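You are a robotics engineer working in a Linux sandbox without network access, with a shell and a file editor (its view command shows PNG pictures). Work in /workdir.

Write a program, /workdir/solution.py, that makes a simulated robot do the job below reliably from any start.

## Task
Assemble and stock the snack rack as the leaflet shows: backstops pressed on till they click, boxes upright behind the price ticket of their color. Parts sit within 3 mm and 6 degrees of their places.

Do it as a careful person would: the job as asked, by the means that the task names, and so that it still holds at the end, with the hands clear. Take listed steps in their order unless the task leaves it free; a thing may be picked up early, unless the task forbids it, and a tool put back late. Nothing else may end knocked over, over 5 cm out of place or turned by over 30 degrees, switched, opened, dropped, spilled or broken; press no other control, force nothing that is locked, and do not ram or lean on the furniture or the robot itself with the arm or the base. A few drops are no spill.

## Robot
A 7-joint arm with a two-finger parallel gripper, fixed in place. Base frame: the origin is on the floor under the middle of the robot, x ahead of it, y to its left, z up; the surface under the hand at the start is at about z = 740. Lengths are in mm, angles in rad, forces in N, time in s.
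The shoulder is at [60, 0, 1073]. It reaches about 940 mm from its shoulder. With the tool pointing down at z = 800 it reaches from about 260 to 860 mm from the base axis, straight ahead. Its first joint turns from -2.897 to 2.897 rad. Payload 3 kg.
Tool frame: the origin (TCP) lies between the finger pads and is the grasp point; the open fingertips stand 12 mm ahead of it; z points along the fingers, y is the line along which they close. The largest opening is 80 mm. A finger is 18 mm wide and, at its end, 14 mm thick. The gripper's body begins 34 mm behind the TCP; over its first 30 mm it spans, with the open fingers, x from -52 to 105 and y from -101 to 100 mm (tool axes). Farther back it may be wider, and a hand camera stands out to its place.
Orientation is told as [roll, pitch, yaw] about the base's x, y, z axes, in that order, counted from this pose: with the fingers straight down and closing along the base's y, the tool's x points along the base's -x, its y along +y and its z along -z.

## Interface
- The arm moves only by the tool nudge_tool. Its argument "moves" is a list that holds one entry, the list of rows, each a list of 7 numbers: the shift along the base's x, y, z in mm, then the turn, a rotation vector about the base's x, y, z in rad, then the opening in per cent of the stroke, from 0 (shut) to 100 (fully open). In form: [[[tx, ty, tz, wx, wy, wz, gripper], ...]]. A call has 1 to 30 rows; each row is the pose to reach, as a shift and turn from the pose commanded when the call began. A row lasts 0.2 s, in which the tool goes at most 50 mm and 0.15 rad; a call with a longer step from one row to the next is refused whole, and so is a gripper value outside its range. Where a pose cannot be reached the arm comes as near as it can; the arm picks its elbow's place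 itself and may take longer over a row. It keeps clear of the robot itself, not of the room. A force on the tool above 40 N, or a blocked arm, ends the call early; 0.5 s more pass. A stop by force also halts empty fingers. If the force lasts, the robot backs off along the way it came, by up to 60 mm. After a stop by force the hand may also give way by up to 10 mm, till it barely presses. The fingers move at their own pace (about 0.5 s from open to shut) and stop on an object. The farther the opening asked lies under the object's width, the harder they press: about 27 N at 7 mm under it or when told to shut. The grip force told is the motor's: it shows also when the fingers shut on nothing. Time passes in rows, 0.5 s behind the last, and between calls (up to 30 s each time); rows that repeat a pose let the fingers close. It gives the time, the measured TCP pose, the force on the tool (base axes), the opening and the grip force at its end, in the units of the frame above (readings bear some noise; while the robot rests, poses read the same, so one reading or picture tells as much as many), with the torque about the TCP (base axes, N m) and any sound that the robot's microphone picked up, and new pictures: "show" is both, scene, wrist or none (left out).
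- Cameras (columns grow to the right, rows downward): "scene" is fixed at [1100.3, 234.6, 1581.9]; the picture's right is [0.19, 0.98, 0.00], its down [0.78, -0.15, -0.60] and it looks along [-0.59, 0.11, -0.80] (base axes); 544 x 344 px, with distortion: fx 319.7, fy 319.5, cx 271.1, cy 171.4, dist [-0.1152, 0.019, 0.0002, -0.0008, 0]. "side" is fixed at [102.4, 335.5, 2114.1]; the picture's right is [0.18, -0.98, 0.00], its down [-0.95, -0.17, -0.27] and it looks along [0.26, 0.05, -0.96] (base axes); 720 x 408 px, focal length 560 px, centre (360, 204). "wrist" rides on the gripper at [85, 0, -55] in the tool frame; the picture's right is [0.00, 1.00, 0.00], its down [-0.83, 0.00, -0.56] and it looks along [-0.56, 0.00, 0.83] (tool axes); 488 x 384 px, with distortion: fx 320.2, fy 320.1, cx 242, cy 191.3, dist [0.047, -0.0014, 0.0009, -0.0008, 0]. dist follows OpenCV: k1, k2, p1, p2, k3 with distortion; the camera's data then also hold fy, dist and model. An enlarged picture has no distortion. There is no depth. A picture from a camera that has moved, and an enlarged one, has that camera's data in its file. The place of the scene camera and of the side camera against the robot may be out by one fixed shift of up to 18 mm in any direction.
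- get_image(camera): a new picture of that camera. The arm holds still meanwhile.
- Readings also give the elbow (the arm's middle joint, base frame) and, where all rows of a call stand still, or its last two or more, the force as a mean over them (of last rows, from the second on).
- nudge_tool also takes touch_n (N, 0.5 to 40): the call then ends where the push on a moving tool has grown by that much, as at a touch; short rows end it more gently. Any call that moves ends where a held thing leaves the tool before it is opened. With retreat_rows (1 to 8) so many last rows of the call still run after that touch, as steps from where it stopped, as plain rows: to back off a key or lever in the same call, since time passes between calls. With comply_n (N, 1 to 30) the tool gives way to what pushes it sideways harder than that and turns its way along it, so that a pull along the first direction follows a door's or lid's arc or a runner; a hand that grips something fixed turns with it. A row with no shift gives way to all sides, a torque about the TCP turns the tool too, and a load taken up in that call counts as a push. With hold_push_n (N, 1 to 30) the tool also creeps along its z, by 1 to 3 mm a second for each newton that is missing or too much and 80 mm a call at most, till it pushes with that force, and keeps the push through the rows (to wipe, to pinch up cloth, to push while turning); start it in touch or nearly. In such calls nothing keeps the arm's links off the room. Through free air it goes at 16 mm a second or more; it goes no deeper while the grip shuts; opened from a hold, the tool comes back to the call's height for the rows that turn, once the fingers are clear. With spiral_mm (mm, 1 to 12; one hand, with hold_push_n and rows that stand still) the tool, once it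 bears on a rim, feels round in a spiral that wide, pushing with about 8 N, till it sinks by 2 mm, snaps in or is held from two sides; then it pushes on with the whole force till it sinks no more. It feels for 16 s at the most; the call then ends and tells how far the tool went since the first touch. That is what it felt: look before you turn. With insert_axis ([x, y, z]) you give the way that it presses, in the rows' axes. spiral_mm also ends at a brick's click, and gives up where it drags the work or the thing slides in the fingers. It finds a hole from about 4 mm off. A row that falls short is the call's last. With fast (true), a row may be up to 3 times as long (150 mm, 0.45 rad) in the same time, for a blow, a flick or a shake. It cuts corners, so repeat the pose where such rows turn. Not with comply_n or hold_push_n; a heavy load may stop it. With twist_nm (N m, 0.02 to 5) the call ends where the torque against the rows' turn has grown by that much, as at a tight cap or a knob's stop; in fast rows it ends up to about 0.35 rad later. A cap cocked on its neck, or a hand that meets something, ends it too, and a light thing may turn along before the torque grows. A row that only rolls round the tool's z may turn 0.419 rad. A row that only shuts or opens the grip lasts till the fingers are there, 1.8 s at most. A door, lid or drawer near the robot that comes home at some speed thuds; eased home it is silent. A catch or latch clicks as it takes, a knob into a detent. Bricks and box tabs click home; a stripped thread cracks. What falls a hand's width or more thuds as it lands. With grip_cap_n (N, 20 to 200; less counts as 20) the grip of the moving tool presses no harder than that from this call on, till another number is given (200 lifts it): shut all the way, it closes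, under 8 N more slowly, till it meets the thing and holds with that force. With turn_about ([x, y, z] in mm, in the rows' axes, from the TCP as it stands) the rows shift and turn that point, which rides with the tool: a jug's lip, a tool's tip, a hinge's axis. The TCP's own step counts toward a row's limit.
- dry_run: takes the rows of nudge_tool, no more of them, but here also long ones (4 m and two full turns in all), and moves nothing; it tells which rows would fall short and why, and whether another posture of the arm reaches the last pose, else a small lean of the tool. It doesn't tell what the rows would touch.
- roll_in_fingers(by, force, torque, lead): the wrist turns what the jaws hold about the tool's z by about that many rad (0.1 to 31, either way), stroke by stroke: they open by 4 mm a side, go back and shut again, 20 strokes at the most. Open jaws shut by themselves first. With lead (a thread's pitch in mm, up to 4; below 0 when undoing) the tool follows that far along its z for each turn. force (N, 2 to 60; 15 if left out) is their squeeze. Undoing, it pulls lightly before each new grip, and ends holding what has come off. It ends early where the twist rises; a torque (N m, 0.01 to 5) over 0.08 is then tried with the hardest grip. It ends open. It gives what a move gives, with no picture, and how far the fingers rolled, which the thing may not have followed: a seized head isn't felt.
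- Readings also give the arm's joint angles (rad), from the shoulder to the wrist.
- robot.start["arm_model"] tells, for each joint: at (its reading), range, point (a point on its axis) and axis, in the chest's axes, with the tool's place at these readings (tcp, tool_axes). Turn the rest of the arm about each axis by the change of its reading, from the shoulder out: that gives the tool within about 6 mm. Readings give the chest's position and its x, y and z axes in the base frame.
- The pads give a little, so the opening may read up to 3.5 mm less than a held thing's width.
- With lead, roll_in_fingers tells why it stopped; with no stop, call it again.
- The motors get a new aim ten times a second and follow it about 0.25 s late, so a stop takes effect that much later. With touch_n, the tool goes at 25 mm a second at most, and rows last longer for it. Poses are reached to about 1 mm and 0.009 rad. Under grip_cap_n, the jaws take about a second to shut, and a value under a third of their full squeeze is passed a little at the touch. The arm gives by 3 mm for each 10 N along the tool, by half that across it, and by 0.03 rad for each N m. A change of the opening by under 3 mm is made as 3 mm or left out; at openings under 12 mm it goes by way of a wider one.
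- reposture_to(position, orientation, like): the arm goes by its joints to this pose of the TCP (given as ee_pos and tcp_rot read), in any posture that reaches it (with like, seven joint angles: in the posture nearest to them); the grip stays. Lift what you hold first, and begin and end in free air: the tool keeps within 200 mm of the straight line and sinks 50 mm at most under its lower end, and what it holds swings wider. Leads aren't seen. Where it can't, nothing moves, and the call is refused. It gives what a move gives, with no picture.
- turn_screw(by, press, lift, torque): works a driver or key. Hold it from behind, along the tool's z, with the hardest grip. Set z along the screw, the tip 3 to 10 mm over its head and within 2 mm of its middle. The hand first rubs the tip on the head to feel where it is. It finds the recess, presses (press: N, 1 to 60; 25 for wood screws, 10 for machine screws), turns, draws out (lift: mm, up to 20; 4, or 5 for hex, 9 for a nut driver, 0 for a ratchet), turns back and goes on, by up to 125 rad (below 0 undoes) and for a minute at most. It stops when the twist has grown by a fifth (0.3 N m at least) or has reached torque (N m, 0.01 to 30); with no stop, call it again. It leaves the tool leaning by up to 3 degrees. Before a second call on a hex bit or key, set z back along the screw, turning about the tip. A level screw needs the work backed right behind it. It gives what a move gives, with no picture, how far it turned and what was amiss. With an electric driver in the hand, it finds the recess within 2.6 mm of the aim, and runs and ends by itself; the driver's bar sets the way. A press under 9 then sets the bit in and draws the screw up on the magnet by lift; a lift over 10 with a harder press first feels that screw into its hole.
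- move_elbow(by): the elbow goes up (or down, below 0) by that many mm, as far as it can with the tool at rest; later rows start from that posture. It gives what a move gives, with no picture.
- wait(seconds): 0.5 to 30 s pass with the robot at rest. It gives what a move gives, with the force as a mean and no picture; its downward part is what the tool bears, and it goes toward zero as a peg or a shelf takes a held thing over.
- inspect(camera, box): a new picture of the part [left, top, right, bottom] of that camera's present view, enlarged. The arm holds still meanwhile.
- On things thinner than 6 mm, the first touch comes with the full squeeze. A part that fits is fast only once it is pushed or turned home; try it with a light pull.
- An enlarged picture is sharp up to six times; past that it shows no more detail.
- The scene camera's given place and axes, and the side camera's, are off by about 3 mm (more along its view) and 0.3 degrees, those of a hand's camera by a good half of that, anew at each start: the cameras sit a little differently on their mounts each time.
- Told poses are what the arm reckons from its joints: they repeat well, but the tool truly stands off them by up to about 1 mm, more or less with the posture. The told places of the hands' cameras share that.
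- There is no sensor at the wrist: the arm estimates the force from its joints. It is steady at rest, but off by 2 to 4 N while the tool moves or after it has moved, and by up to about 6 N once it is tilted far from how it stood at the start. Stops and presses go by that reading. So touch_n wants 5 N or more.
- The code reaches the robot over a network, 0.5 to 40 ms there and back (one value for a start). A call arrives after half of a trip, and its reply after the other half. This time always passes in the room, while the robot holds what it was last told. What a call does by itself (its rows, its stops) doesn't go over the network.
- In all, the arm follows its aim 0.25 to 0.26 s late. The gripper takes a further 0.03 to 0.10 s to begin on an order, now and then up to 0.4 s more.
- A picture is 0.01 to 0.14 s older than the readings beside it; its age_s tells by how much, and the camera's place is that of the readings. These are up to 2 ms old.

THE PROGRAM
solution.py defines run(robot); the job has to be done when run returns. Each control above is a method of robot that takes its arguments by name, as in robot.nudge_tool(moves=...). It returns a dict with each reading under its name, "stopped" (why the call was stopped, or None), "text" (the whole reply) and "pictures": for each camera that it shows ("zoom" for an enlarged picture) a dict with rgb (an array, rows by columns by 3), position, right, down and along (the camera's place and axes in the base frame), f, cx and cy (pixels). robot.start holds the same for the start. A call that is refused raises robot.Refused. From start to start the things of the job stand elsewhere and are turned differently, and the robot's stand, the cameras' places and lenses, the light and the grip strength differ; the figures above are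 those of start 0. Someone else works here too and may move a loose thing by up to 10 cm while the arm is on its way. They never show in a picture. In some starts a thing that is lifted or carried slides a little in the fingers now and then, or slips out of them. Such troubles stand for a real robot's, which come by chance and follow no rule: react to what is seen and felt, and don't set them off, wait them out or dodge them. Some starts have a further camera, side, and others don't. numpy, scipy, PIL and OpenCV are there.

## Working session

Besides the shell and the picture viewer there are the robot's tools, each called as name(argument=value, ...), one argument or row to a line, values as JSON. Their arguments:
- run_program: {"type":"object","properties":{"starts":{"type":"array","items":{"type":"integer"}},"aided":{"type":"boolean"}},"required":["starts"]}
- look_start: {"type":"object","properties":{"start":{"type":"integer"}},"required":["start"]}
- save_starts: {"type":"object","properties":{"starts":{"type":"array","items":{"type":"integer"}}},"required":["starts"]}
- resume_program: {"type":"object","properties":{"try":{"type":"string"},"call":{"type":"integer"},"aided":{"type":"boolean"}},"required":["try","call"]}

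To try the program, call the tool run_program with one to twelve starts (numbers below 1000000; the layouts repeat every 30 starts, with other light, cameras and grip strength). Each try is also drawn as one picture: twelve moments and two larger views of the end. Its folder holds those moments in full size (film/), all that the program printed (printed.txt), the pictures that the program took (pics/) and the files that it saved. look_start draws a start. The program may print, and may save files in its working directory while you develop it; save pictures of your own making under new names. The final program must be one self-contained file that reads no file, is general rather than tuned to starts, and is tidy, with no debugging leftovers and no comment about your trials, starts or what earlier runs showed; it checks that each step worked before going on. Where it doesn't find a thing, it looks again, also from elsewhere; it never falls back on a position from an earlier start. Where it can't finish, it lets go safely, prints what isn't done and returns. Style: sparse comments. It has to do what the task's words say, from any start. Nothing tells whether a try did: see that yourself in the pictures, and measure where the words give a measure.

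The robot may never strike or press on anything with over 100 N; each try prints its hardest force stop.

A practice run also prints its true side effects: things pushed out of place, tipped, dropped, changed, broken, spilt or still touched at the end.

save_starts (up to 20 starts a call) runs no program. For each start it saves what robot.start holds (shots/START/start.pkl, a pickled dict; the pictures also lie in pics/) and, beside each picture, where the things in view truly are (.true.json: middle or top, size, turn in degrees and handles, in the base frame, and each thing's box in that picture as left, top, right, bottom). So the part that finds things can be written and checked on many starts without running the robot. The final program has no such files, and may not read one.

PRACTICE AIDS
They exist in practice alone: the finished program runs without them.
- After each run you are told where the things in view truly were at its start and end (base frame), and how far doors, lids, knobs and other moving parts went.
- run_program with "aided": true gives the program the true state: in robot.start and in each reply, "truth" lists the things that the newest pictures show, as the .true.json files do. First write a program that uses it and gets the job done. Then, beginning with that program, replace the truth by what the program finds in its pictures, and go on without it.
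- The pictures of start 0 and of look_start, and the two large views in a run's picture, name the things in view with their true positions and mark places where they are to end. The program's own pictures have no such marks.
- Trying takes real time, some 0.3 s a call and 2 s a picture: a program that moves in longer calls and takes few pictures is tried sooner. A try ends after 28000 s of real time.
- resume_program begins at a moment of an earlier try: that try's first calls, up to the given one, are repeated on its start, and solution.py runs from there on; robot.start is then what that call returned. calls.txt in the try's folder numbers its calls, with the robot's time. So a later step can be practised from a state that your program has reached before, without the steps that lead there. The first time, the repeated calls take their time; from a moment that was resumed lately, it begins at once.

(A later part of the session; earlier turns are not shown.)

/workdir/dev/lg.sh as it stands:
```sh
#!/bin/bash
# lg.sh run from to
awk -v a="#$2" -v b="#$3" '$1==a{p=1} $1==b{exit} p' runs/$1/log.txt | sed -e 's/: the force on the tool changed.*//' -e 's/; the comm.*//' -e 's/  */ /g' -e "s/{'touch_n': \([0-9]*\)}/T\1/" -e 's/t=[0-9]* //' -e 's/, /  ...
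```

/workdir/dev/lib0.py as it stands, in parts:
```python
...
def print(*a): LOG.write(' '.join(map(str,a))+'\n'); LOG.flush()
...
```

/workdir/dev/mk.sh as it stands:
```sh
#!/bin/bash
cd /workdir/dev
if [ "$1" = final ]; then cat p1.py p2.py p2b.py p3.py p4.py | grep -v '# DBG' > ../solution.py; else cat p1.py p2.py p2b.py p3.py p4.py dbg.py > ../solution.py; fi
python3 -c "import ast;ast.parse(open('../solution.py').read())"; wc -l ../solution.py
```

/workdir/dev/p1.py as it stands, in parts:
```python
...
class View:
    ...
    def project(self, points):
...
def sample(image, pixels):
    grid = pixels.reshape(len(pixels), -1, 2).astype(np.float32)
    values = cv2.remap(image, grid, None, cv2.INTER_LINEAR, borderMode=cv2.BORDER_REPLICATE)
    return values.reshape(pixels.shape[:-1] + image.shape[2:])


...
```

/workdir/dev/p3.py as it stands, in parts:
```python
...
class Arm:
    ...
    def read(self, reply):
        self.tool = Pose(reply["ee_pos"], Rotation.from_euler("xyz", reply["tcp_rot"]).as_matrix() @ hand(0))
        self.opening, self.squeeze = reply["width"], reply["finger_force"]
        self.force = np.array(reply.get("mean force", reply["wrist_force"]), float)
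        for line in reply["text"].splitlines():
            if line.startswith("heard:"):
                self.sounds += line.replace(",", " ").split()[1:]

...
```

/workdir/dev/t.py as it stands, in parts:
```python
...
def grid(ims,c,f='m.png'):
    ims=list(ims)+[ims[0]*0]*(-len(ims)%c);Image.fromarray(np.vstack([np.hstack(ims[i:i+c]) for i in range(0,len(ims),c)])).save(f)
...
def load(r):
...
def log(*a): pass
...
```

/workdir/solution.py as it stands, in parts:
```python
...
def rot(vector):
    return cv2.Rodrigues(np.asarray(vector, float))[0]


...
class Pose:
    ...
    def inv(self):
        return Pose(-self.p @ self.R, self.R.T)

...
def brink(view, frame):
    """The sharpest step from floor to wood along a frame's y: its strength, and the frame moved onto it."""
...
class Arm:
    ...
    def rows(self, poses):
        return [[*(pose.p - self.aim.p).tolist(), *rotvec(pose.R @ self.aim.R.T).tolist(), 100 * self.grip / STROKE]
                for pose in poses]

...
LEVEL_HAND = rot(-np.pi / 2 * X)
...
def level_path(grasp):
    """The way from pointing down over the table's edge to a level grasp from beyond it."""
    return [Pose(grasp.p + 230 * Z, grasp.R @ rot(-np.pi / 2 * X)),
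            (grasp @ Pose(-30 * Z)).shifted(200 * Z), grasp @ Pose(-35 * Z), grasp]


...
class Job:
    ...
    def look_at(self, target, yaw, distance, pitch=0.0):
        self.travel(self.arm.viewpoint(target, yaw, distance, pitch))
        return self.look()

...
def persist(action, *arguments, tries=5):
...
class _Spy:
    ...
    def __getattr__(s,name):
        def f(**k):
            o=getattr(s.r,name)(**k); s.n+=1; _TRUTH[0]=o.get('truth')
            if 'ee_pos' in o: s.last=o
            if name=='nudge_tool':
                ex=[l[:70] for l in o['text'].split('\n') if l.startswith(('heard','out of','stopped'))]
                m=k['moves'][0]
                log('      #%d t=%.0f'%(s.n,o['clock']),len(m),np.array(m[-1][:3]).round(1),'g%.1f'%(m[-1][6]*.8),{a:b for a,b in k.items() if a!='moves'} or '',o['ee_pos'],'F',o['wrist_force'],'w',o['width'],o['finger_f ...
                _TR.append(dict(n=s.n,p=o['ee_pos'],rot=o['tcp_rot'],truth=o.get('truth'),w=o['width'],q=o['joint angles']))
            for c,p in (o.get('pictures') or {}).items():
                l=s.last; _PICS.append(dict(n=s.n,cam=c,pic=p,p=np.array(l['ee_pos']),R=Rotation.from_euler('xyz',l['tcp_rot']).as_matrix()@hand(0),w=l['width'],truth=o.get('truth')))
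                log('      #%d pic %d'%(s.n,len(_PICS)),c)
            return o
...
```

```bash
cd /workdir; for s in 63 78; do echo == $s; grep -v '^      #' runs/018_start$s/log.txt | grep -v 'seen\|track\|held\|sight\|short\|miss\|proud' | cut -c1-170; done
```

```text
== 63
rack? 0.46059617425452215 [431.46 380.87 741.31]
calib [-1.28 -0.51  3.71] [0.13 1.16 1.36] [ 0.13 -0.81 -1.65] [0.77 0.85 0.8  0.86 0.8 ]
   rack base err [-0.3 -0.3 -0.3] yaw 0.2 tilt 0.0/0
STEP divider white (-40, 17.4)
FELL divider [208.  14.  41.] 9
TROUBLE dropped
AGAIN do dropped
STEP divider white (-40, 17.4)
RESULT ok white divider
STEP backstop yellow (-80, 57)
FELL backstop [-371. -163.   20.] 106
TROUBLE dropped
   fallen? 0.79 backstop err [-0.1  0.9  1.1] yaw -0.5 tilt 108.8/106
AGAIN do dropped
STEP backstop yellow (-80, 57)
   brink 0.2874980449676512 [-219.79 -247.43    0.  ] [ 251.36 -305.81  331.79]
   brink 0.3768031120300295 [-219.83 -246.93    0.  ] [ 252.58 -305.3   331.79]
AGAIN do no edge of the table was found to turn it at
STEP backstop yellow (-80, 57)
   brink 0.29914803504943777 [-219.88 -247.94    0.  ] [ 253.94 -303.29  331.79]
   brink 0.37268819808959996 [-219.98 -246.94    0.  ] [ 250.28 -307.31  331.79]
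AGAIN do no edge of the table was found to turn it at
RESULT FAIL yellow backstop no edge of the table was found to turn it at
STEP fence black (0, -45.6)
FELL fence [282. 121.  14.] 72
TROUBLE dropped
   fallen? 0.66 fence err [ 1.4 -0.6 13.1] yaw 0.1 tilt 100.9/72
AGAIN do dropped
STEP fence black (0, -45.6)
   brink 0.28672890663146955 [-219.92 -247.44    0.  ] [ 253.94 -303.79  331.79]
   brink 0.3737592220306398 [-220.02 -246.44    0.  ] [ 250.28 -307.81  331.79]
AGAIN do no edge of the table was found to turn it at
STEP fence black (0, -45.6)
   brink 0.2867331027984621 [-219.92 -247.44    0.  ] [ 253.94 -303.79  331.79]
   brink 0.37856492996215785 [-219.97 -246.94    0.  ] [ 250.28 -307.31  331.79]
AGAIN do no edge of the table was found to turn it at
RESULT FAIL black fence no edge of the table was found to turn it at
STEP box blue (80, 23)
FELL almonds [-416.   59.   54.] 0
TROUBLE dropped
   fallen? 0.69 almonds err [-0.6  0.4 -0. ] yaw 0.7 tilt 179.1/0
AGAIN do dropped
STEP box blue (80, 23)
   brink 0.29975781440734917 [-219.79 -247.43    0.  ] [ 251.36 -305.81  331.79]
   brink 0.37343254089355504 [-219.88 -246.43    0.  ] [ 250.14 -307.81  331.79]
AGAIN do no edge of the table was found to turn it at
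STEP box blue (80, 23)
   brink 0.29206733703613263 [-219.97 -246.94    0.  ] [ 253.94 -304.29  331.79]
   brink 0.37335448265075666 [-220.01 -246.44    0.  ] [ 250.27 -307.81  331.79]
AGAIN do no edge of the table was found to turn it at
RESULT FAIL blue box no edge of the table was found to turn it at
STEP ticket blue (80, -73.6)
FELL blue price [381. -30.  13.] 116
TROUBLE dropped
   fallen? 0.82 blue price err [ 0.8  1.  -1. ] yaw 178.6 tilt 105.6/116
AGAIN do dropped
STEP ticket blue (80, -73.6)
   brink 0.291711378097534 [-219.79 -247.43    0.  ] [ 251.36 -305.81  331.79]
   brink 0.37635440826416033 [-219.83 -246.93    0.  ] [ 250.14 -307.31  331.79]
AGAIN do no edge of the table was found to turn it at
STEP ticket blue (80, -73.6)
   brink 0.2901404380798347 [-219.83 -246.93    0.  ] [ 251.36 -306.31  331.79]
   brink 0.3833357810974114 [-219.83 -246.93    0.  ] [ 250.13 -307.31  331.79]
AGAIN do no edge of the table was found to turn it at
RESULT FAIL blue ticket no edge of the table was found to turn it at
real 330 cpu 28
== 78
rack? 0.3822366650488717 [599.59 427.47 739.24]
calib [-1.2   0.13 -0.05] [1.76 0.83 1.97] [ 1.04 -0.52  0.64] [0.83 0.72 0.69 0.74 0.7 ]
   rack base err [ 0.5  0.4 -0.1] yaw -0.0 tilt 0.0/0
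STEP divider white (-40, 17.4)
FELL divider [254.  15.  21.] 56
TROUBLE dropped
   fallen? 0.81 divider err [-0.9  0.4  0. ] yaw -178.6 tilt 123.3/56
AGAIN do dropped
STEP divider white (-40, 17.4)
   fallen? 0.39 divider err [-1.  -0.1  0.1] yaw 0.3 tilt 175.2/2
   fallen? 0.06 divider err [111.2  54.8 151.6] yaw -1.9 tilt 129.3/2
   fallen? 0.56 divider err [1.8 0.2 0.3] yaw 0.5 tilt 178.8/2
   brink 0.2307960510253908 [-340.27 -236.      0.  ] [ 267.13 -457.39  333.66]
   brink 0.3073348522186281 [-340.28 -235.5     0.  ] [ 268.96 -456.82  333.66]
   ledge 280
AGAIN do it lies where it cannot be taken
STEP divider white (-40, 17.4)
   fallen? 0.05 divider err [164.9  42.1  98. ] yaw 0.5 tilt 148.5/2
   fallen? 0.38 divider err [ 1.2 -0.5 -0.4] yaw -179.7 tilt 174.9/2
   fallen? 0.78 divider err [-1.4  0.4  0.3] yaw -178.5 tilt 122.1/56
RESCUE it is not in the fingers
AGAIN do it lies where it cannot be taken
RESULT FAIL white divider it lies where it cannot be taken
STEP backstop yellow (-80, 57)
FELL backstop [-408. -110.   20.] 82
TROUBLE dropped
   fallen? 0.87 backstop err [ 0.2  1.1 -0. ] yaw 0.7 tilt 80.9/82
AGAIN do dropped
STEP backstop yellow (-80, 57)
   fallen? 0.84 backstop err [0.2 1.5 0.2] yaw 0.5 tilt 81.1/82
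RESCUE it is not in the fingers
RESULT ok yellow backstop
STEP fence black (0, -45.6)
holder 0.8575427122190663 [745.82 249.51 742.81] [-89.24 -83.18   0.  ]
AGAIN do the fingers do not get round the tray's holder
STEP fence black (0, -45.6)
holder 0.853244327193712 [745.76 249.83 742.79] [-89.24 -83.18   0.  ]
AGAIN do the fingers do not get round the tray's holder
STEP fence black (0, -45.6)
holder 0.852340317711963 [746.36 249.97 742.8 ] [-89.24 -83.18   0.  ]
AGAIN do the fingers do not get round the tray's holder
RESULT FAIL black fence the fingers do not get round the tray's holder
STEP box green (0, 23)
FELL mints [-430.  -24.   23.] 87
TROUBLE dropped
   fallen? 0.83 mints err [-0.3  0.2  0.2] yaw 180.0 tilt 87.7/87
AGAIN do dropped
STEP box green (0, 23)
   fallen? 0.82 mints err [0.8 0.4 0. ] yaw -179.6 tilt 87.7/87
RESCUE it is not in the fingers
   fallen? 0.81 mints err [-0.3 -0.4 -0.3] yaw -179.6 tilt 87.3/87
   fallen? 0.85 mints err [ 0.3  0.7 -0.6] yaw -179.4 tilt 89.9/90
RESULT ok green box
STEP ticket green (0, -73.6)
holder 0.8646700133387353 [746.29 250.19 742.83] [-48.28 -45.     0.  ]
AGAIN do the fingers do not get round the tray's holder
STEP ticket green (0, -73.6)
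holder 0.8560155065973198 [746.61 249.95 742.8 ] [-48.28 -45.     0.  ]
AGAIN do the fingers do not get round the tray's holder
STEP ticket green (0, -73.6)
holder 0.8554010263772668 [746.52 250.22 742.8 ] [-48.28 -45.     0.  ]
AGAIN do the fingers do not get round the tray's holder
RESULT FAIL green ticket the fingers do not get round the tray's holder
real 411 cpu 35
```

```bash
cd /workdir; grep -n -B9 -A4 'rescue grip' runs/018_start78/log.txt | sed -e 's/: the force on the tool changed.*//' -e 's/; the comm.*//' -e 's/  */ /g' -e "s/{'touch_n': \([0-9]*\)}/T\1/" -e 's/t=[0-9]* //' -e 's/, / /g'| cut -c1-150 | grep -v 'pic '; cat dev/t.py | head -50
```

```text
124- #97 12 [-12. -30.4 -1.8] g16.0 [755.8 232.3 922.7] F [2.4 0.1 -1.2] w 16.1 0.0 
126- #99 12 [ 27.8 -17.1 1.8] g16.0 [784.0 215.2 924.3] F [1.4 1.2 -1.3] w 16.1 0.1 
128- fallen? 0.78 divider err [-1.4 0.4 0.3] yaw -178.5 tilt 122.1/56
129- #101 12 [ 29.8 67.7 -137.2] g67.0 [813.5 282.7 787.2] F [2.6 0.0 -0.4] w 66.9 0.1 
130- #102 1 [ 0. 0. -10.] g67.0 [813.6 282.8 777.6] F [1.6 -0.3 -1.6] w 66.9 0.1 
131- #103 4 [ 0. 0. -15.] g67.0 T7 [814.2 282.8 773.0] F [2.8 -0.3 -0.2] w 66.9 0.1 ['stopped in row 4
132- #104 3 [ 0. 0. -11.] g67.0 T9 [814.2 282.5 772.9] F [0.8 -0.2 -0.1] w 66.9 0.0 ['stopped in row 3
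133: rescue grip 58.0 [-2.26 42.85 31.39] [ 0.18 0.19 -0.97] short 14.9
134- #105 2 [0. 0. 0.] g55.0 [813.3 282.3 772.9] F [1.2 0.3 0.6] w 55.0 0.2 
135-RESCUE it is not in the fingers
136- #106 7 [ 0. 0. 168.6] g55.0 [812.9 282.8 940.4] F [3.0 -0.7 0.3] w 55.0 0.0 
137-AGAIN do it lies where it cannot be taken
--
194- #137 12 [ 9.2 -8.1 0. ] g38.0 [235.9 635.8 926.2] F [2.5 -1.0 -0.3] w 38.0 0.1 
196- #139 12 [12. 2.2 0. ] g38.0 [247.5 638.0 926.7] F [2.8 4.8 0.1] w 38.0 0.1 
198- fallen? 0.84 backstop err [0.2 1.5 0.2] yaw 0.5 tilt 81.1/82
199- #141 17 [ 13.5 30.4 -119.5] g42.5 [261.4 667.9 806.8] F [2.3 -1.2 0.0] w 42.1 0.0 
200- #142 1 [ 0. 0. -10.] g42.5 [261.2 668.7 797.6] F [1.4 1.7 -1.3] w 42.1 0.1 
201- #143 4 [ 0. 0. -15.] g42.5 T7 [260.6 668.8 782.1] F [1.1 1.4 0.4] w 42.1 0.1 
202- #144 7 [ 0. 0. -8.] g42.5 T7 [261.2 668.2 773.9] F [1.7 1.2 0.5] w 42.1 0.1 
203: rescue grip 33.5 [ 0.06 19.45 8.2 ] [-0.11 -0.11 -0.99] short -4.1
204- #145 2 [0. 0. 0.] g30.5 [261.2 668.2 773.9] F [1.7 1.1 0.4] w 29.9 0.1 
205-RESCUE it is not in the fingers
206- #146 7 [ 0. 0. 167.8] g30.5 [260.9 668.7 941.2] F [1.9 -0.6 -1.7] w 29.9 0.0 
207- #147 8 [ 46.3 -75.7 -96.7] g50.0 [307.6 592.5 845.3] F [2.0 -0.7 0.1] w 49.9 0.0 
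--
309- #214 12 [ 6.7 -16.8 -0.9] g61.0 [255.4 699.2 925.1] F [0.4 1.4 -0.9] w 61.2 0.1 
311- #216 12 [14.5 10.8 0.9] g61.0 [269.6 709.6 926.5] F [1.9 0.0 -0.3] w 61.2 0.0 
313- fallen? 0.82 mints err [0.8 0.4 0. ] yaw -179.6 tilt 87.7/87
314- #218 21 [ 7.9 10.7 -121.3] g65.1 [278.0 720.7 804.4] F [1.4 -1.3 -1.0] w 65.1 0.1 
315- #219 1 [ 0. 0. -10.] g65.1 [278.0 720.6 795.0] F [1.0 -0.5 -0.4] w 65.1 0.1 
316- #220 4 [ 0. 0. -15.] g65.1 T7 [278.1 721.0 788.4] F [0.7 -1.3 0.0] w 65.1 0.4 ['stopped in row 4
317- #221 2 [ 0. 0. -8.2] g65.1 T9 [278.1 720.8 788.4] F [2.1 -0.6 0.5] w 65.1 0.3 ['stopped in row 2
318: rescue grip 56.133 [ -0.21 -12.11 62.69] [-0.08 0.15 -0.99] short 12.2
319- #222 2 [0. 0. 0.] g54.4 [278.2 720.7 788.3] F [2.7 0.1 -0.3] w 54.3 0.0 
320-RESCUE it is not in the fingers
321- #223 7 [ 0. 0. 153.4] g54.4 [277.4 720.4 940.9] F [1.4 -0.5 -2.2] w 54.3 0.0 
322- #224 13 [-10.7 -65.8 124.8] g54.4 [267.6 654.3 1066.6] F [1.9 0.9 -0.1] w 54.3 0.1 
--
326- #228 12 [ 12.7 -21.9 -1.4] g54.4 [253.4 695.1 923.5] F [0.2 1.6 1.1] w 54.3 0.1 
328- #230 12 [22.1 12.2 1.4] g54.4 [275.1 707.3 925.3] F [3.9 2.0 0.4] w 54.3 0.1 
330- fallen? 0.81 mints err [-0.3 -0.4 -0.3] yaw -179.6 tilt 87.3/87
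331- #232 21 [ -10.6 14.6 -120.1] g65.1 [264.8 721.8 804.8] F [2.8 0.4 -1.0] w 65.1 0.1 
332- #233 1 [ 0. 0. -10.] g65.1 [264.5 722.5 795.6] F [2.1 -0.4 0.3] w 65.1 0.0 
333- #234 4 [ 0. 0. -15.] g65.1 T7 [264.2 721.9 780.5] F [0.7 0.1 0.4] w 65.1 0.0 
334- #235 7 [ 0. 0. -8.] g65.1 T7 [264.5 722.1 772.2] F [1.1 0.7 -0.4] w 65.1 0.1 
335: rescue grip 56.133 [ -0.22 -11.03 75.59] [-0.05 0.04 -1. ] short -4.3
336- #236 2 [0. 0. 0.] g54.4 [264.5 721.9 772.1] F [1.2 0.8 -0.5] w 57.3 13.4 
337- #237 5 [ 0. 0. 48.] g54.4 [264.4 721.8 820.3] F [1.6 -1.5 -3.1] w 57.3 13.9 
338- #238 14 [ -85.5 -210.3 -29. ] g54.4 [178.9 511.4 790.7] F [1.3 0.3 -0.6] w 57.3 13.3 
339- #239 1 [ 0. 0. -15.] g54.4 [179.2 511.8 776.4] F [1.7 0.9 -0.3] w 57.3 13.9 
import os,glob,pickle,time,sys
for f in ('p1','p2','p2b','p3'):
    if os.path.exists(f'dev/{f}.py'): exec(open(f'dev/{f}.py').read())
from PIL import Image
np.set_printoptions(suppress=True,precision=2,linewidth=190)
def draw(view,bodies,sc=2,others=()):
    im=cv2.resize(view.rgb,None,fx=sc,fy=sc,interpolation=cv2.INTER_CUBIC); im=(255*(im/255.)**.7).astype('u1')
    for i,(sh,po) in enumerate(bodies):
        o=Outline(view,sh,po,[b for j,b in enumerate(bodies) if j!=i]+list(others)).search(3); m,w=o.match(po,2)
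        for p,a,ww in zip(o.pixels,o.along,w):
            cv2.line(im,tuple(np.int32(((p-a*.6+.5)*sc-.5)*16)),tuple(np.int32(((p+a*.6+.5)*sc-.5)*16)),(0,255,0) if ww>.4 else (255,0,255),1,cv2.LINE_AA,4)
    return im[::-1,::-1] if view.tool is not None else im
def views(run,mount=None):
    L=pickle.load(open(run+'/log.pkl','rb'));V=[]
    for l in L:
        v=View(l['pic'],Pose(l['p'],l['R']),l['w']);v.camera=v.tool@(mount or MOUNT);v.truth=l['truth'];v.tag=l.get('tag');V.append(v)
    return V
def tpose(t,foot=False): return Pose([*t['centre'][:2],t['foot_top_z'][0] if foot else t['centre'][2]],rot(np.radians(t['yaw'])*Z))
def named(T,n): return [t for t in T if n in t['name']]
def grid(ims,c,f='m.png'):
    ims=list(ims)+[ims[0]*0]*(-len(ims)%c);Image.fromarray(np.vstack([np.hstack(ims[i:i+c]) for i in range(0,len(ims),c)])).save(f)
def calib(V,B,pads=True):
    def s0(x):
        for v in V: v.camera=v.tool@MOUNT.nudged(x[:6])
        return [(v,*f,[]) for v in V for f in fingers(v,PADS)]
    sp=[2.5]*3+[.005]*3
    x,q0=adjust(s0,sp,20)
    def s1(x): return (s0(x) if pads else s0(x)[:0])+[(v,RACK,B.nudged(x[6:]),fingers(v)) for v in V]
    x,q=adjust(s1,sp+[3,3,3,1e-6,1e-6,.02],6,np.r_[x,np.zeros(6)]);s1(x)
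    return MOUNT.nudged(x[:6]),B.nudged(x[6:]),x,q
KINDS={'lane divider':DIVIDER,'front fence':FENCE,'backstop':BACKSTOP,'box of raisins':BOXES['red'],'box of mints':BOXES['green'],'box of almonds':BOXES['blue'],**{c+' price ticket':TICKETS[c] for c in LANES}}
RACK=Base.shape
def load(r):
    c=pickle.load(open(r+'/cal.pkl','rb'));V=views(r,Pose(*c[:2]));n=0;st=''
    for v in V: v.tags=[]
    for l in open(r+'/log.txt'):
        if l.startswith('STEP'): st=l[5:].strip()
        elif ' pic ' in l: n=int(l.split()[2])-1;V[n].step=st
        elif '#' not in l: V[n].tags.append(l.strip())
    for v in V: v.tag=' | '.join(v.tags)
    return V,Pose(*c[2:])
def kindof(v):
    a=v.step.split(); return [k for k in KINDS.values() if [k.name,k.colour]==a[:2]][0]
def nearest(v,k):
    n=[n for n in KINDS if KINDS[n] is k][0];return min([tpose(t,1) for t in named(v.truth,n)],key=lambda t:norm(t(k.top)-v.tool.p))
exec(open('dev/p4.py').read());OUT=[]
def log(*a): pass
def chk(tag,k,p): OUT.append(tag)
def job(B,done=()):
    j=Job.__new__(Job);j.rack=B;j.done=list(done);return j
```

```bash
cd /workdir; cat > dev/v.py <<'EOF'
# v.py RUN n1 n2 ... : pictures by call number (centre crop x2)
import sys;exec(open('dev/t.py').read())
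L=pickle.load(open('runs/'+sys.argv[1]+'/log.pkl','rb'));ims=[]
for a in sys.argv[2:]:
    full=a.endswith('f');l=min(L,key=lambda l:abs(l['n']-int(a.strip('f'))));im=l['pic']['rgb'][::-1,::-1]
    im=im if full else cv2.resize(im[96:288,122:366],None,fx=2,fy=2,interpolation=cv2.INTER_CUBIC)
    ims.append((255*(im/255.)**.8).astype('u1'))
grid(ims,min(3,len(ims)))
EOF
python3 dev/v.py 018_start78 96 98 100 136 138 140 213 215 217
```

```text
(no output)
```

View /workdir/m.png

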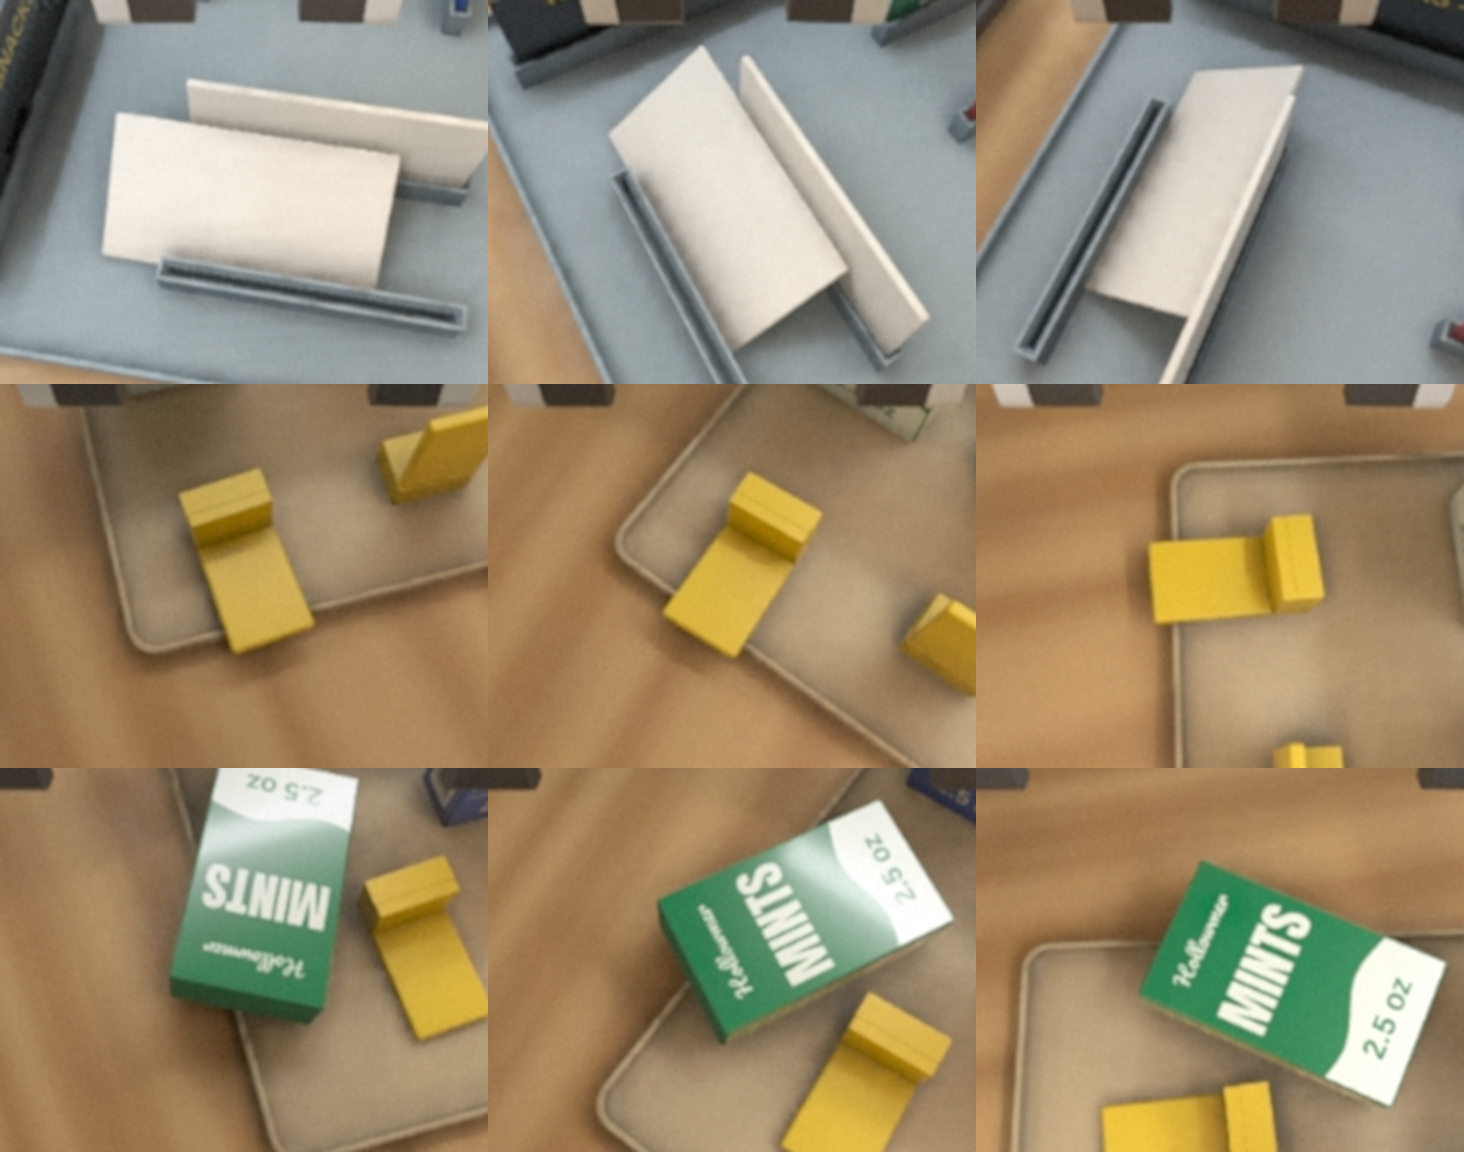

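```bash
cd /workdir; cat dev/tt.py; python3 dev/tt.py 018_start78 139 147 backstop | cut -c1-220; bash dev/lg.sh 018_start78 149 156; python3 - <<'EOF'
import pickle
T=pickle.load(open('/workdir/runs/018_start78/tr.pkl','rb'))
for t in T:
    if t['n'] in (144,221): print(t['p'],t['rot'],[x for x in t['truth'] if x['tilt']>20])
EOF
```

```text
import sys,pickle,numpy as np
r,a,b,nm=sys.argv[1:5];tr=[e for e in pickle.load(open('runs/'+r+'/tr.pkl','rb')) if int(a)<=e['n']<=int(b)]
for e in tr:
    t=min([t for t in e['truth'] if nm in t['name']],key=lambda t:np.linalg.norm(np.subtract(t['centre'],e['p'])))
    print(e['n'],e['p'],e['rot'],e['w'],t['centre'],t['yaw'],t['tilt'])
139 [247.5, 638.0, 926.7] [0.005, 0.298, 2.2] 38.0 [242.0, 651.0, 760.0] -48.0 82
141 [261.4, 667.9, 806.8] [-0.005, 0.155, 0.743] 42.1 [293.0, 654.0, 756.0] -48.0 90
142 [261.2, 668.7, 797.6] [-0.005, 0.156, 0.745] 42.1 [293.0, 654.0, 756.0] -48.0 90
143 [260.6, 668.8, 782.1] [-0.005, 0.156, 0.745] 42.1 [293.0, 654.0, 756.0] -48.0 90
144 [261.2, 668.2, 773.9] [-0.005, 0.156, 0.745] 42.1 [293.0, 654.0, 756.0] -48.0 90
145 [261.2, 668.2, 773.9] [-0.005, 0.156, 0.745] 29.9 [293.0, 654.0, 756.0] -48.0 90
146 [260.9, 668.7, 941.2] [-0.005, 0.156, 0.745] 29.9 [315.0, 598.0, 776.0] -52.0 0
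147 [307.6, 592.5, 845.3] [0.002, -0.009, 0.667] 49.9 [315.0, 598.0, 776.0] -52.0 0
 #149 1 [ 0.7 0.4 -16.6] g50.0 [308.7 592.8 829.2] F [1.3 -0.5 0.9] w 49.9 0.1 
 #150 6 [ 0. 0. -29.] g50.0 T7 [308.3 593.2 799.6] F [2.1 -0.5 -0.5] w 49.9 0.1 
 #151 2 [0. 0. 0.] g0.0 [308.4 593.0 799.5] F [2.1 -0.7 -0.4] w 34.0 35.6 
 #152 4 [ 0. 0. 45.] g0.0 [307.8 592.9 844.3] F [2.4 0.1 -0.2] w 34.0 36.2 
 #153 pic 58 wrist
 held 0.79 slid -0.7 backstop err [-0.4 0.9 -1. ] yaw 0.2 tilt 0.2/0
 #154 13 [272. -75.8 85.5] g0.0 [580.4 517.4 929.6] F [1.2 -0.5 -0.8] w 34.0 36.1 
 #155 pic 59 wrist
 held 0.84 slid 0.3 backstop err [-0.4 1. -1. ] yaw -0.1 tilt 0.3/0
 track 0.79 base err [ 0.2 0.9 -0.1] yaw -0.0 tilt 0.0/0
[261.2, 668.2, 773.9] [-0.005, 0.156, 0.745] [{'name': 'lane divider', 'centre': [786.0, 250.0, 761.0], 'size': [3.0, 110.0, 58.0], 'yaw': -43.0, 'tilt': 56, 'foot_top_z': [744.0, 778.0]}, {'name': 'backstop', 'centre': [293.0, 654.0, 756.0], 'size': [34.0, 24.0, 64.0], 'yaw': -48.0, 'tilt': 90, 'foot_top_z': [744.0, 768.0]}]
[278.1, 720.8, 788.4] [0.163, 0.038, 0.222] [{'name': 'lane divider', 'centre': [787.0, 251.0, 761.0], 'size': [3.0, 110.0, 58.0], 'yaw': -43.0, 'tilt': 56, 'foot_top_z': [744.0, 778.0]}, {'name': 'box of mints', 'centre': [290.0, 725.0, 763.0], 'size': [58.0, 28.0, 100.0], 'yaw': -78.0, 'tilt': 87, 'foot_top_z': [744.0, 782.0]}, {'name': 'backstop', 'centre': [293.0, 654.0, 756.0], 'size': [34.0, 24.0, 64.0], 'yaw': -48.0, 'tilt': 90, 'foot_top_z': [744.0, 768.0]}]
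```

```bash
cd /workdir; cat > dev/x5.py <<'EOF'

def _run(robot):
    job=Job(robot);arm=job.arm;persist(job.calibrate);B=job.rack;self=job
    frame = self.layout @ Pose((self.layout.inv()(arm.shoulder)[0] - 280, -230, 0))
    for distance in (420, 300):
        strength, frame = brink(self.look_at(frame(55 * Y), frame.yaw + np.pi * .9, distance, -.55), frame)
    log('SH',frame.inv()(arm.shoulder),robot.last['joint angles'])
    for x in range(220,461,40):
        ledge = frame @ Pose((frame.inv()(arm.shoulder)[0] - x) * X)
        for turn in (-.1,.1,.35):
            o=robot.dry_run(moves=[arm.rows(level_path(ledge @ Pose(- 25 * Y, rot(turn * Z) @ LEVEL_HAND)))])
            log('DRY',x,turn,o['text'].replace('\n',' ')[:230])
EOF
bash dev/mk.sh; cat dev/x5.py >> solution.py
```

```text
1394 ../solution.py
```

run_program(
  starts=[63],
  aided=true,
)

```text
start 63: the program ran to its end; ended at 25 s after 36 calls; force stops 0; side effects: none; picture: runs/019_start63/film.png
truly, at the start (base frame, mm): snack rack base middle [432.0, 380.0, 780.0], turned -51.0 degrees; front fence middle [729.0, 242.0, 770.0], turned -45.0 degrees; lane divider middle [566.0, 220.0, 773.0], turned -45.0 degrees; lane divider middle [605.0, 182.0, 773.0], turned -45.0 degrees; red price ticket middle [690.0, 111.0, 762.0], turned -45.0 degrees; green price ticket middle [732.0, 154.0, 762.0], turned -45.0 degrees; blue price ticket middle [648.0, 69.0, 762.0], turned -45.0 degrees; box of raisins middle [281.0, 680.0, 794.0], turned -42.0 degrees; box of raisins middle [295.0, 560.0, 794.0], turned -42.0 degrees; box of mints middle [348.0, 620.0, 794.0], turned -42.0 degrees; box of mints middle [161.0, 680.0, 794.0], turned -42.0 degrees; box of almonds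 middle [214.0, 740.0, 794.0], turned -42.0 degrees; box of almonds middle [228.0, 620.0, 794.0], turned -42.0 degrees; backstop middle [106.0, 616.0, 776.0], turned -42.0 degrees; backstop middle [171.0, 557.0, 776.0], turned -42.0 degrees; backstop middle [237.0, 498.0, 776.0], turned -42.0 degrees
truly, at the end (base frame, mm): snack rack base middle [432.0, 380.0, 780.0], turned -51.0 degrees; front fence middle [729.0, 242.0, 770.0], turned -45.0 degrees; lane divider middle [566.0, 220.0, 773.0], turned -45.0 degrees; lane divider middle [605.0, 182.0, 773.0], turned -45.0 degrees; red price ticket middle [690.0, 111.0, 762.0], turned -45.0 degrees; green price ticket middle [732.0, 154.0, 762.0], turned -45.0 degrees; blue price ticket middle [648.0, 69.0, 762.0], turned -45.0 degrees; box of raisins middle [281.0, 680.0, 794.0], turned -42.0 degrees; box of raisins middle [295.0, 560.0, 794.0], turned -42.0 degrees; box of mints middle [348.0, 620.0, 794.0], turned -42.0 degrees; box of mints middle [161.0, 680.0, 794.0], turned -42.0 degrees; box of almonds middle [214.0, 740.0, 794.0], turned -42.0 degrees; box of almonds middle [228.0, 620.0, 794.0], turned -42.0 degrees; backstop middle [106.0, 616.0, 776.0], turned -42.0 degrees; backstop middle [171.0, 557.0, 776.0], turned -42.0 degrees; backstop middle [237.0, 498.0, 776.0], turned -42.0 degrees
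```

```bash
cd /workdir; grep 'DRY\|SH' runs/019_start63/log.txt
```

```text
SH [ 250.13 -306.45  331.96] [1.244, 0.197, 0.291, 2.122, -0.312, 1.346, -0.335]
DRY 220 -0.1 would fall short: row 2, 3, 4 (row 2: the arm would meet the robot's body; short by 8.0 mm and 0.314 rad; no clear posture reaches the last pose from here; it does with the tool turned by [-0.122, 0.14, -0.192] rad about the base 
DRY 220 0.1 would fall short: row 2, 3, 4 (row 2: the arm would meet the robot's body; short by 17.0 mm and 0.646 rad; no clear posture reaches the last pose from here; it does with the tool turned by [-0.209, 0.175, 0.0] rad about the base a
DRY 220 0.35 would fall short: row 2, 3, 4 (row 2: the arm would meet the robot's body; short by 14.0 mm and 0.506 rad; no clear posture reaches the last pose from here; it does with the tool turned by [-0.332, 0.157, -0.367] rad about the bas
DRY 260 -0.1 would fall short: row 2, 3, 4 (row 2: the arm would meet the robot's body; short by 11.0 mm and 0.401 rad; no clear posture reaches the last pose from here; it does with the tool turned by [0.122, -0.14, -0.192] rad about the base
DRY 260 0.1 would fall short: row 2, 3, 4 (row 2: the arm would meet the robot's body; short by 8.0 mm and 0.279 rad; no clear posture reaches the last pose from here; it does with the tool turned by [-0.14, 0.122, -0.192] rad about the base 
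DRY 260 0.35 would fall short: row 2, 3, 4 (row 2: the arm would meet the robot's body; short by 7.0 mm and 0.244 rad; no clear posture reaches the last pose from here; it does with the tool turned by [-0.244, 0.105, 0.0] rad about the base ax
DRY 300 -0.1 would fall short: row 2, 3, 4 (row 2: the arm would meet the robot's body; short by 7.0 mm and 0.279 rad; no clear posture reaches the last pose from here; it does with the tool turned by [0.0, 0.0, -0.262] rad about the base axes
DRY 300 0.1 would fall short: row 2, 3, 4 (row 2: the arm would meet the robot's body; short by 11.0 mm and 0.419 rad; no clear posture reaches the last pose from here; it does with the tool turned by [0.0, 0.0, -0.262] rad about the base axe
DRY 300 0.35 would fall short: row 3, 4 (row 3: the arm would meet the robot's body; short by 46.0 mm and 0.0 rad; no clear posture reaches the last pose from here; it does with the tool turned by [-0.175, 0.087, -0.192] rad about the base axe
DRY 340 -0.1 would fall short: row 3 (row 3: the arm would meet the robot's body; short by 200.0 mm and 0.052 rad; another posture of the arm reaches the last pose)
DRY 340 0.1 would fall short: row 2, 3, 4 (row 2: the arm would meet the robot's body; short by 9.0 mm and 0.314 rad; no clear posture reaches the last pose from here; it does with the tool turned by [-0.209, 0.175, 0.0] rad about the base ax
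DRY 340 0.35 would fall short: row 2, 3, 4 (row 2: the arm would meet the robot's body; short by 6.0 mm and 0.209 rad; no clear posture reaches the last pose from here; it does with the tool turned by [-0.175, 0.087, -0.192] rad about the base
DRY 380 -0.1 would fall short: row 2, 3 (row 2: the arm would meet the robot's body; short by 3.0 mm and 0.122 rad; another posture of the arm reaches the last pose)
DRY 380 0.1 would fall short: row 3 (row 3: the arm would meet the robot's body; short by 29.0 mm and 0.0 rad; no clear posture reaches the last pose from here; it does with the tool turned by [0.0, 0.0, -0.262] rad about the base axes)
DRY 380 0.35 would fall short: row 2, 3, 4 (row 2: the arm would meet the robot's body; short by 5.0 mm and 0.175 rad; no clear posture reaches the last pose from here; it does with the tool turned by [-0.244, 0.105, 0.0] rad about the base ax
DRY 420 -0.1 every row is in reach
DRY 420 0.1 every row is in reach
DRY 420 0.35 would fall short: row 3, 4 (row 3: the arm would meet the robot's body; short by 35.0 mm and 0.0 rad; no clear posture reaches the last pose from here; it does with the tool turned by [0.244, -0.105, 0.0] rad about the base axes)
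DRY 460 -0.1 every row is in reach
DRY 460 0.1 every row is in reach
DRY 460 0.35 every row is in reach
```

```bash
cd /workdir; ls shots | head -40 | tr '\n' ' '; python3 - <<'EOF'
import sys;exec(open('dev/t.py').read())
ims=[]
for s in (3,18,12,0,7,21):
    try: d=pickle.load(open(f'shots/{s}/start.pkl','rb'))
    except Exception as e: print(s,e); continue
    import json
    T=json.load(open(glob.glob(f'shots/{s}/**/*scene*.true.json',recursive=True)[0]));T=T if isinstance(T,list) else T.get('things',T)
    b=[t for t in T if 'base' in t['name']][0];B=Pose([*b['centre'][:2],740],rot(np.radians(b['yaw'])*Z))
    v=View(d['pictures']['scene']);sh=B.inv()(np.add(d["chest position"], d["arm_model"]["point"][0]))
    xs,ys=np.meshgrid(np.arange(-900,900,3.)+sh[0],np.arange(300,-800,-3.))
    im=sample(v.rgb,v.project(B(np.stack([xs,ys,0*xs],-1)))).copy()
    for x in (-460,-300,0,300,460): cv2.circle(im,(int((x+900)/3),int((300-sh[1])/3)),3,(255,0,255),-1)
    ims.append(im)
grid(ims,2)
EOF
```

```text
0 1 10 11 12 13 14 15 16 17 18 19 2 20 21 22 23 24 25 26 27 28 29 3 4 5 6 7 8 9 
```

View /workdir/m.png

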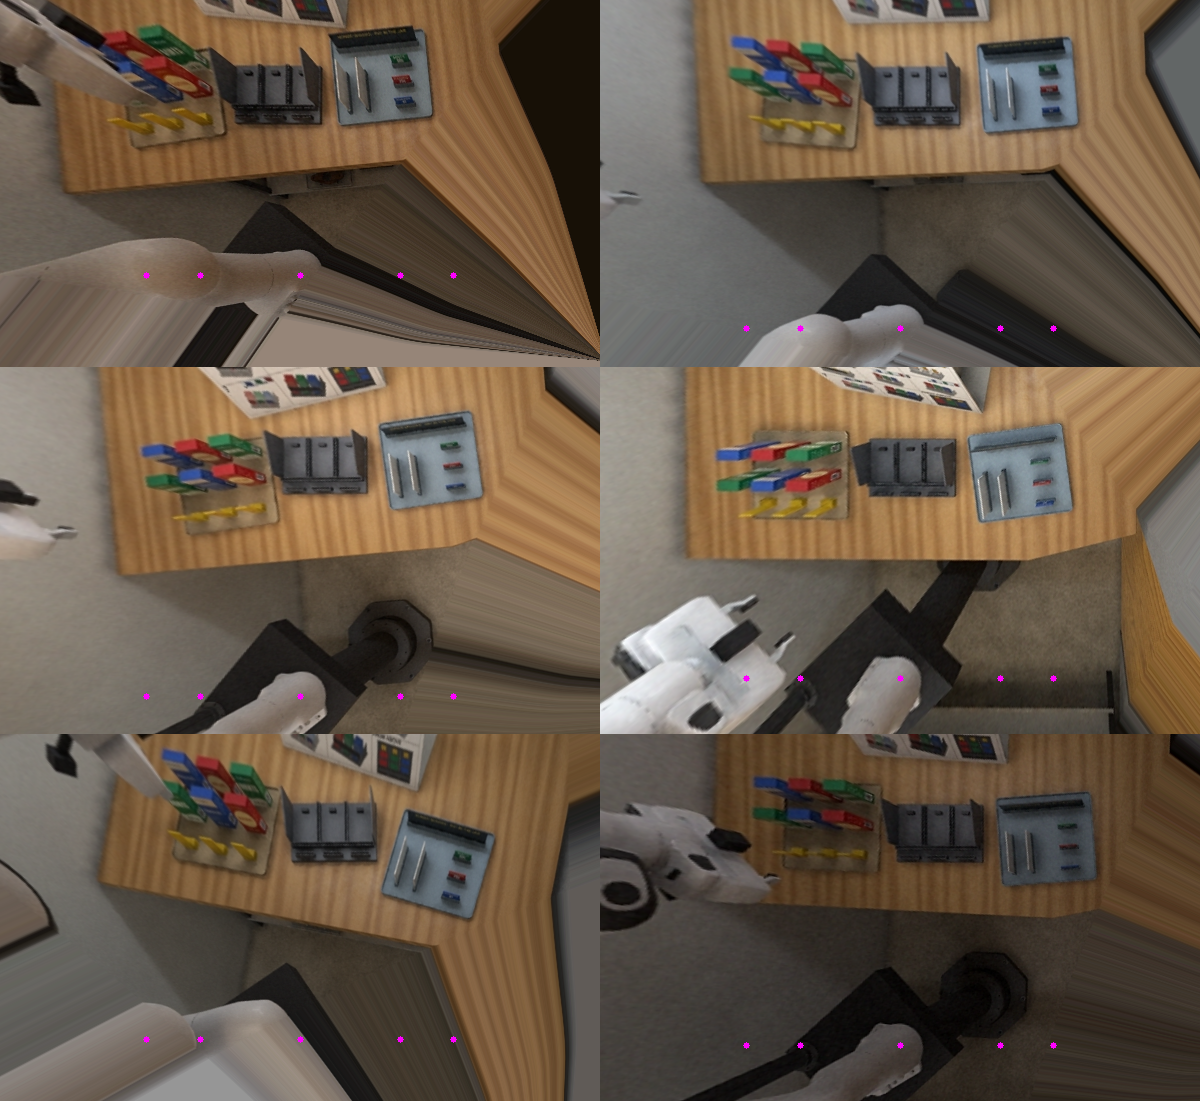

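```bash
cd /workdir; grep -B1 'fallen?' runs/018_start63/log.txt | grep pic; cat dev/t6.py; n=($(grep -B1 'fallen?' runs/018_start63/log.txt | grep pic | sed 's/ *#\([0-9]*\) .*/\1/')); python3 dev/v.py 018_start63 $((n[1]-4))f $((n[1]-2))f ${n[1]}f $((n[3]-4)) $((n[3]-2)) ${n[3]}
```

```text
      #110 pic 23 wrist
      #160 pic 36 wrist
      #204 pic 46 wrist
      #252 pic 58 wrist
exec(open('dev/t.py').read())
def cases(pat):
  for r in sorted(glob.glob(pat)):
    V,B=load(r)
    for i,v in enumerate(V):
        if 'FELL' in v.tag:
            t=eval(v.tag[v.tag.index('FELL')+5:].split('|')[0])
            if t['tilt']>15: yield r,B,t,KINDS[t['name']],V[i+1:i+5],[(Base.shape,B)]+[(KINDS[u['name']].shape,tpose(u,1)) for u in V[i+1].truth if u['name'] in KINDS and u['tilt']<5]
if __name__=='__main__':
  ims=[]
  for r,B,t,k,vs,others in cases('runs/017*'):
    if sys.argv[1:] and k.name not in sys.argv[1:]: continue
    t0=time.time();s,p=locate(vs[1:],k,k.toppled(np.array([t['centre'][0]+8,t['centre'][1]-5,746]),(.5,1,1.3,np.pi/2)),60,others)
    print(r[-2:],k,'%.2f'%s,p(k.height/2*Z)-t['centre'],'tilt',round(np.degrees(np.arccos(p.R[2,2]))),t['tilt'],'%.0fs'%(time.time()-t0))
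    v=vs[2];im=draw(v,[(k.shape,p)],1,fingers(v))[::-1,::-1].copy();cv2.circle(im,tuple(np.int32(v.project(p(k.top)))),5,(0,0,255),-1)
    ims.append(cv2.resize(im[::-1,::-1][40:344,60:428],None,fx=.75,fy=.75,interpolation=cv2.INTER_AREA))
  grid(ims,4)
```

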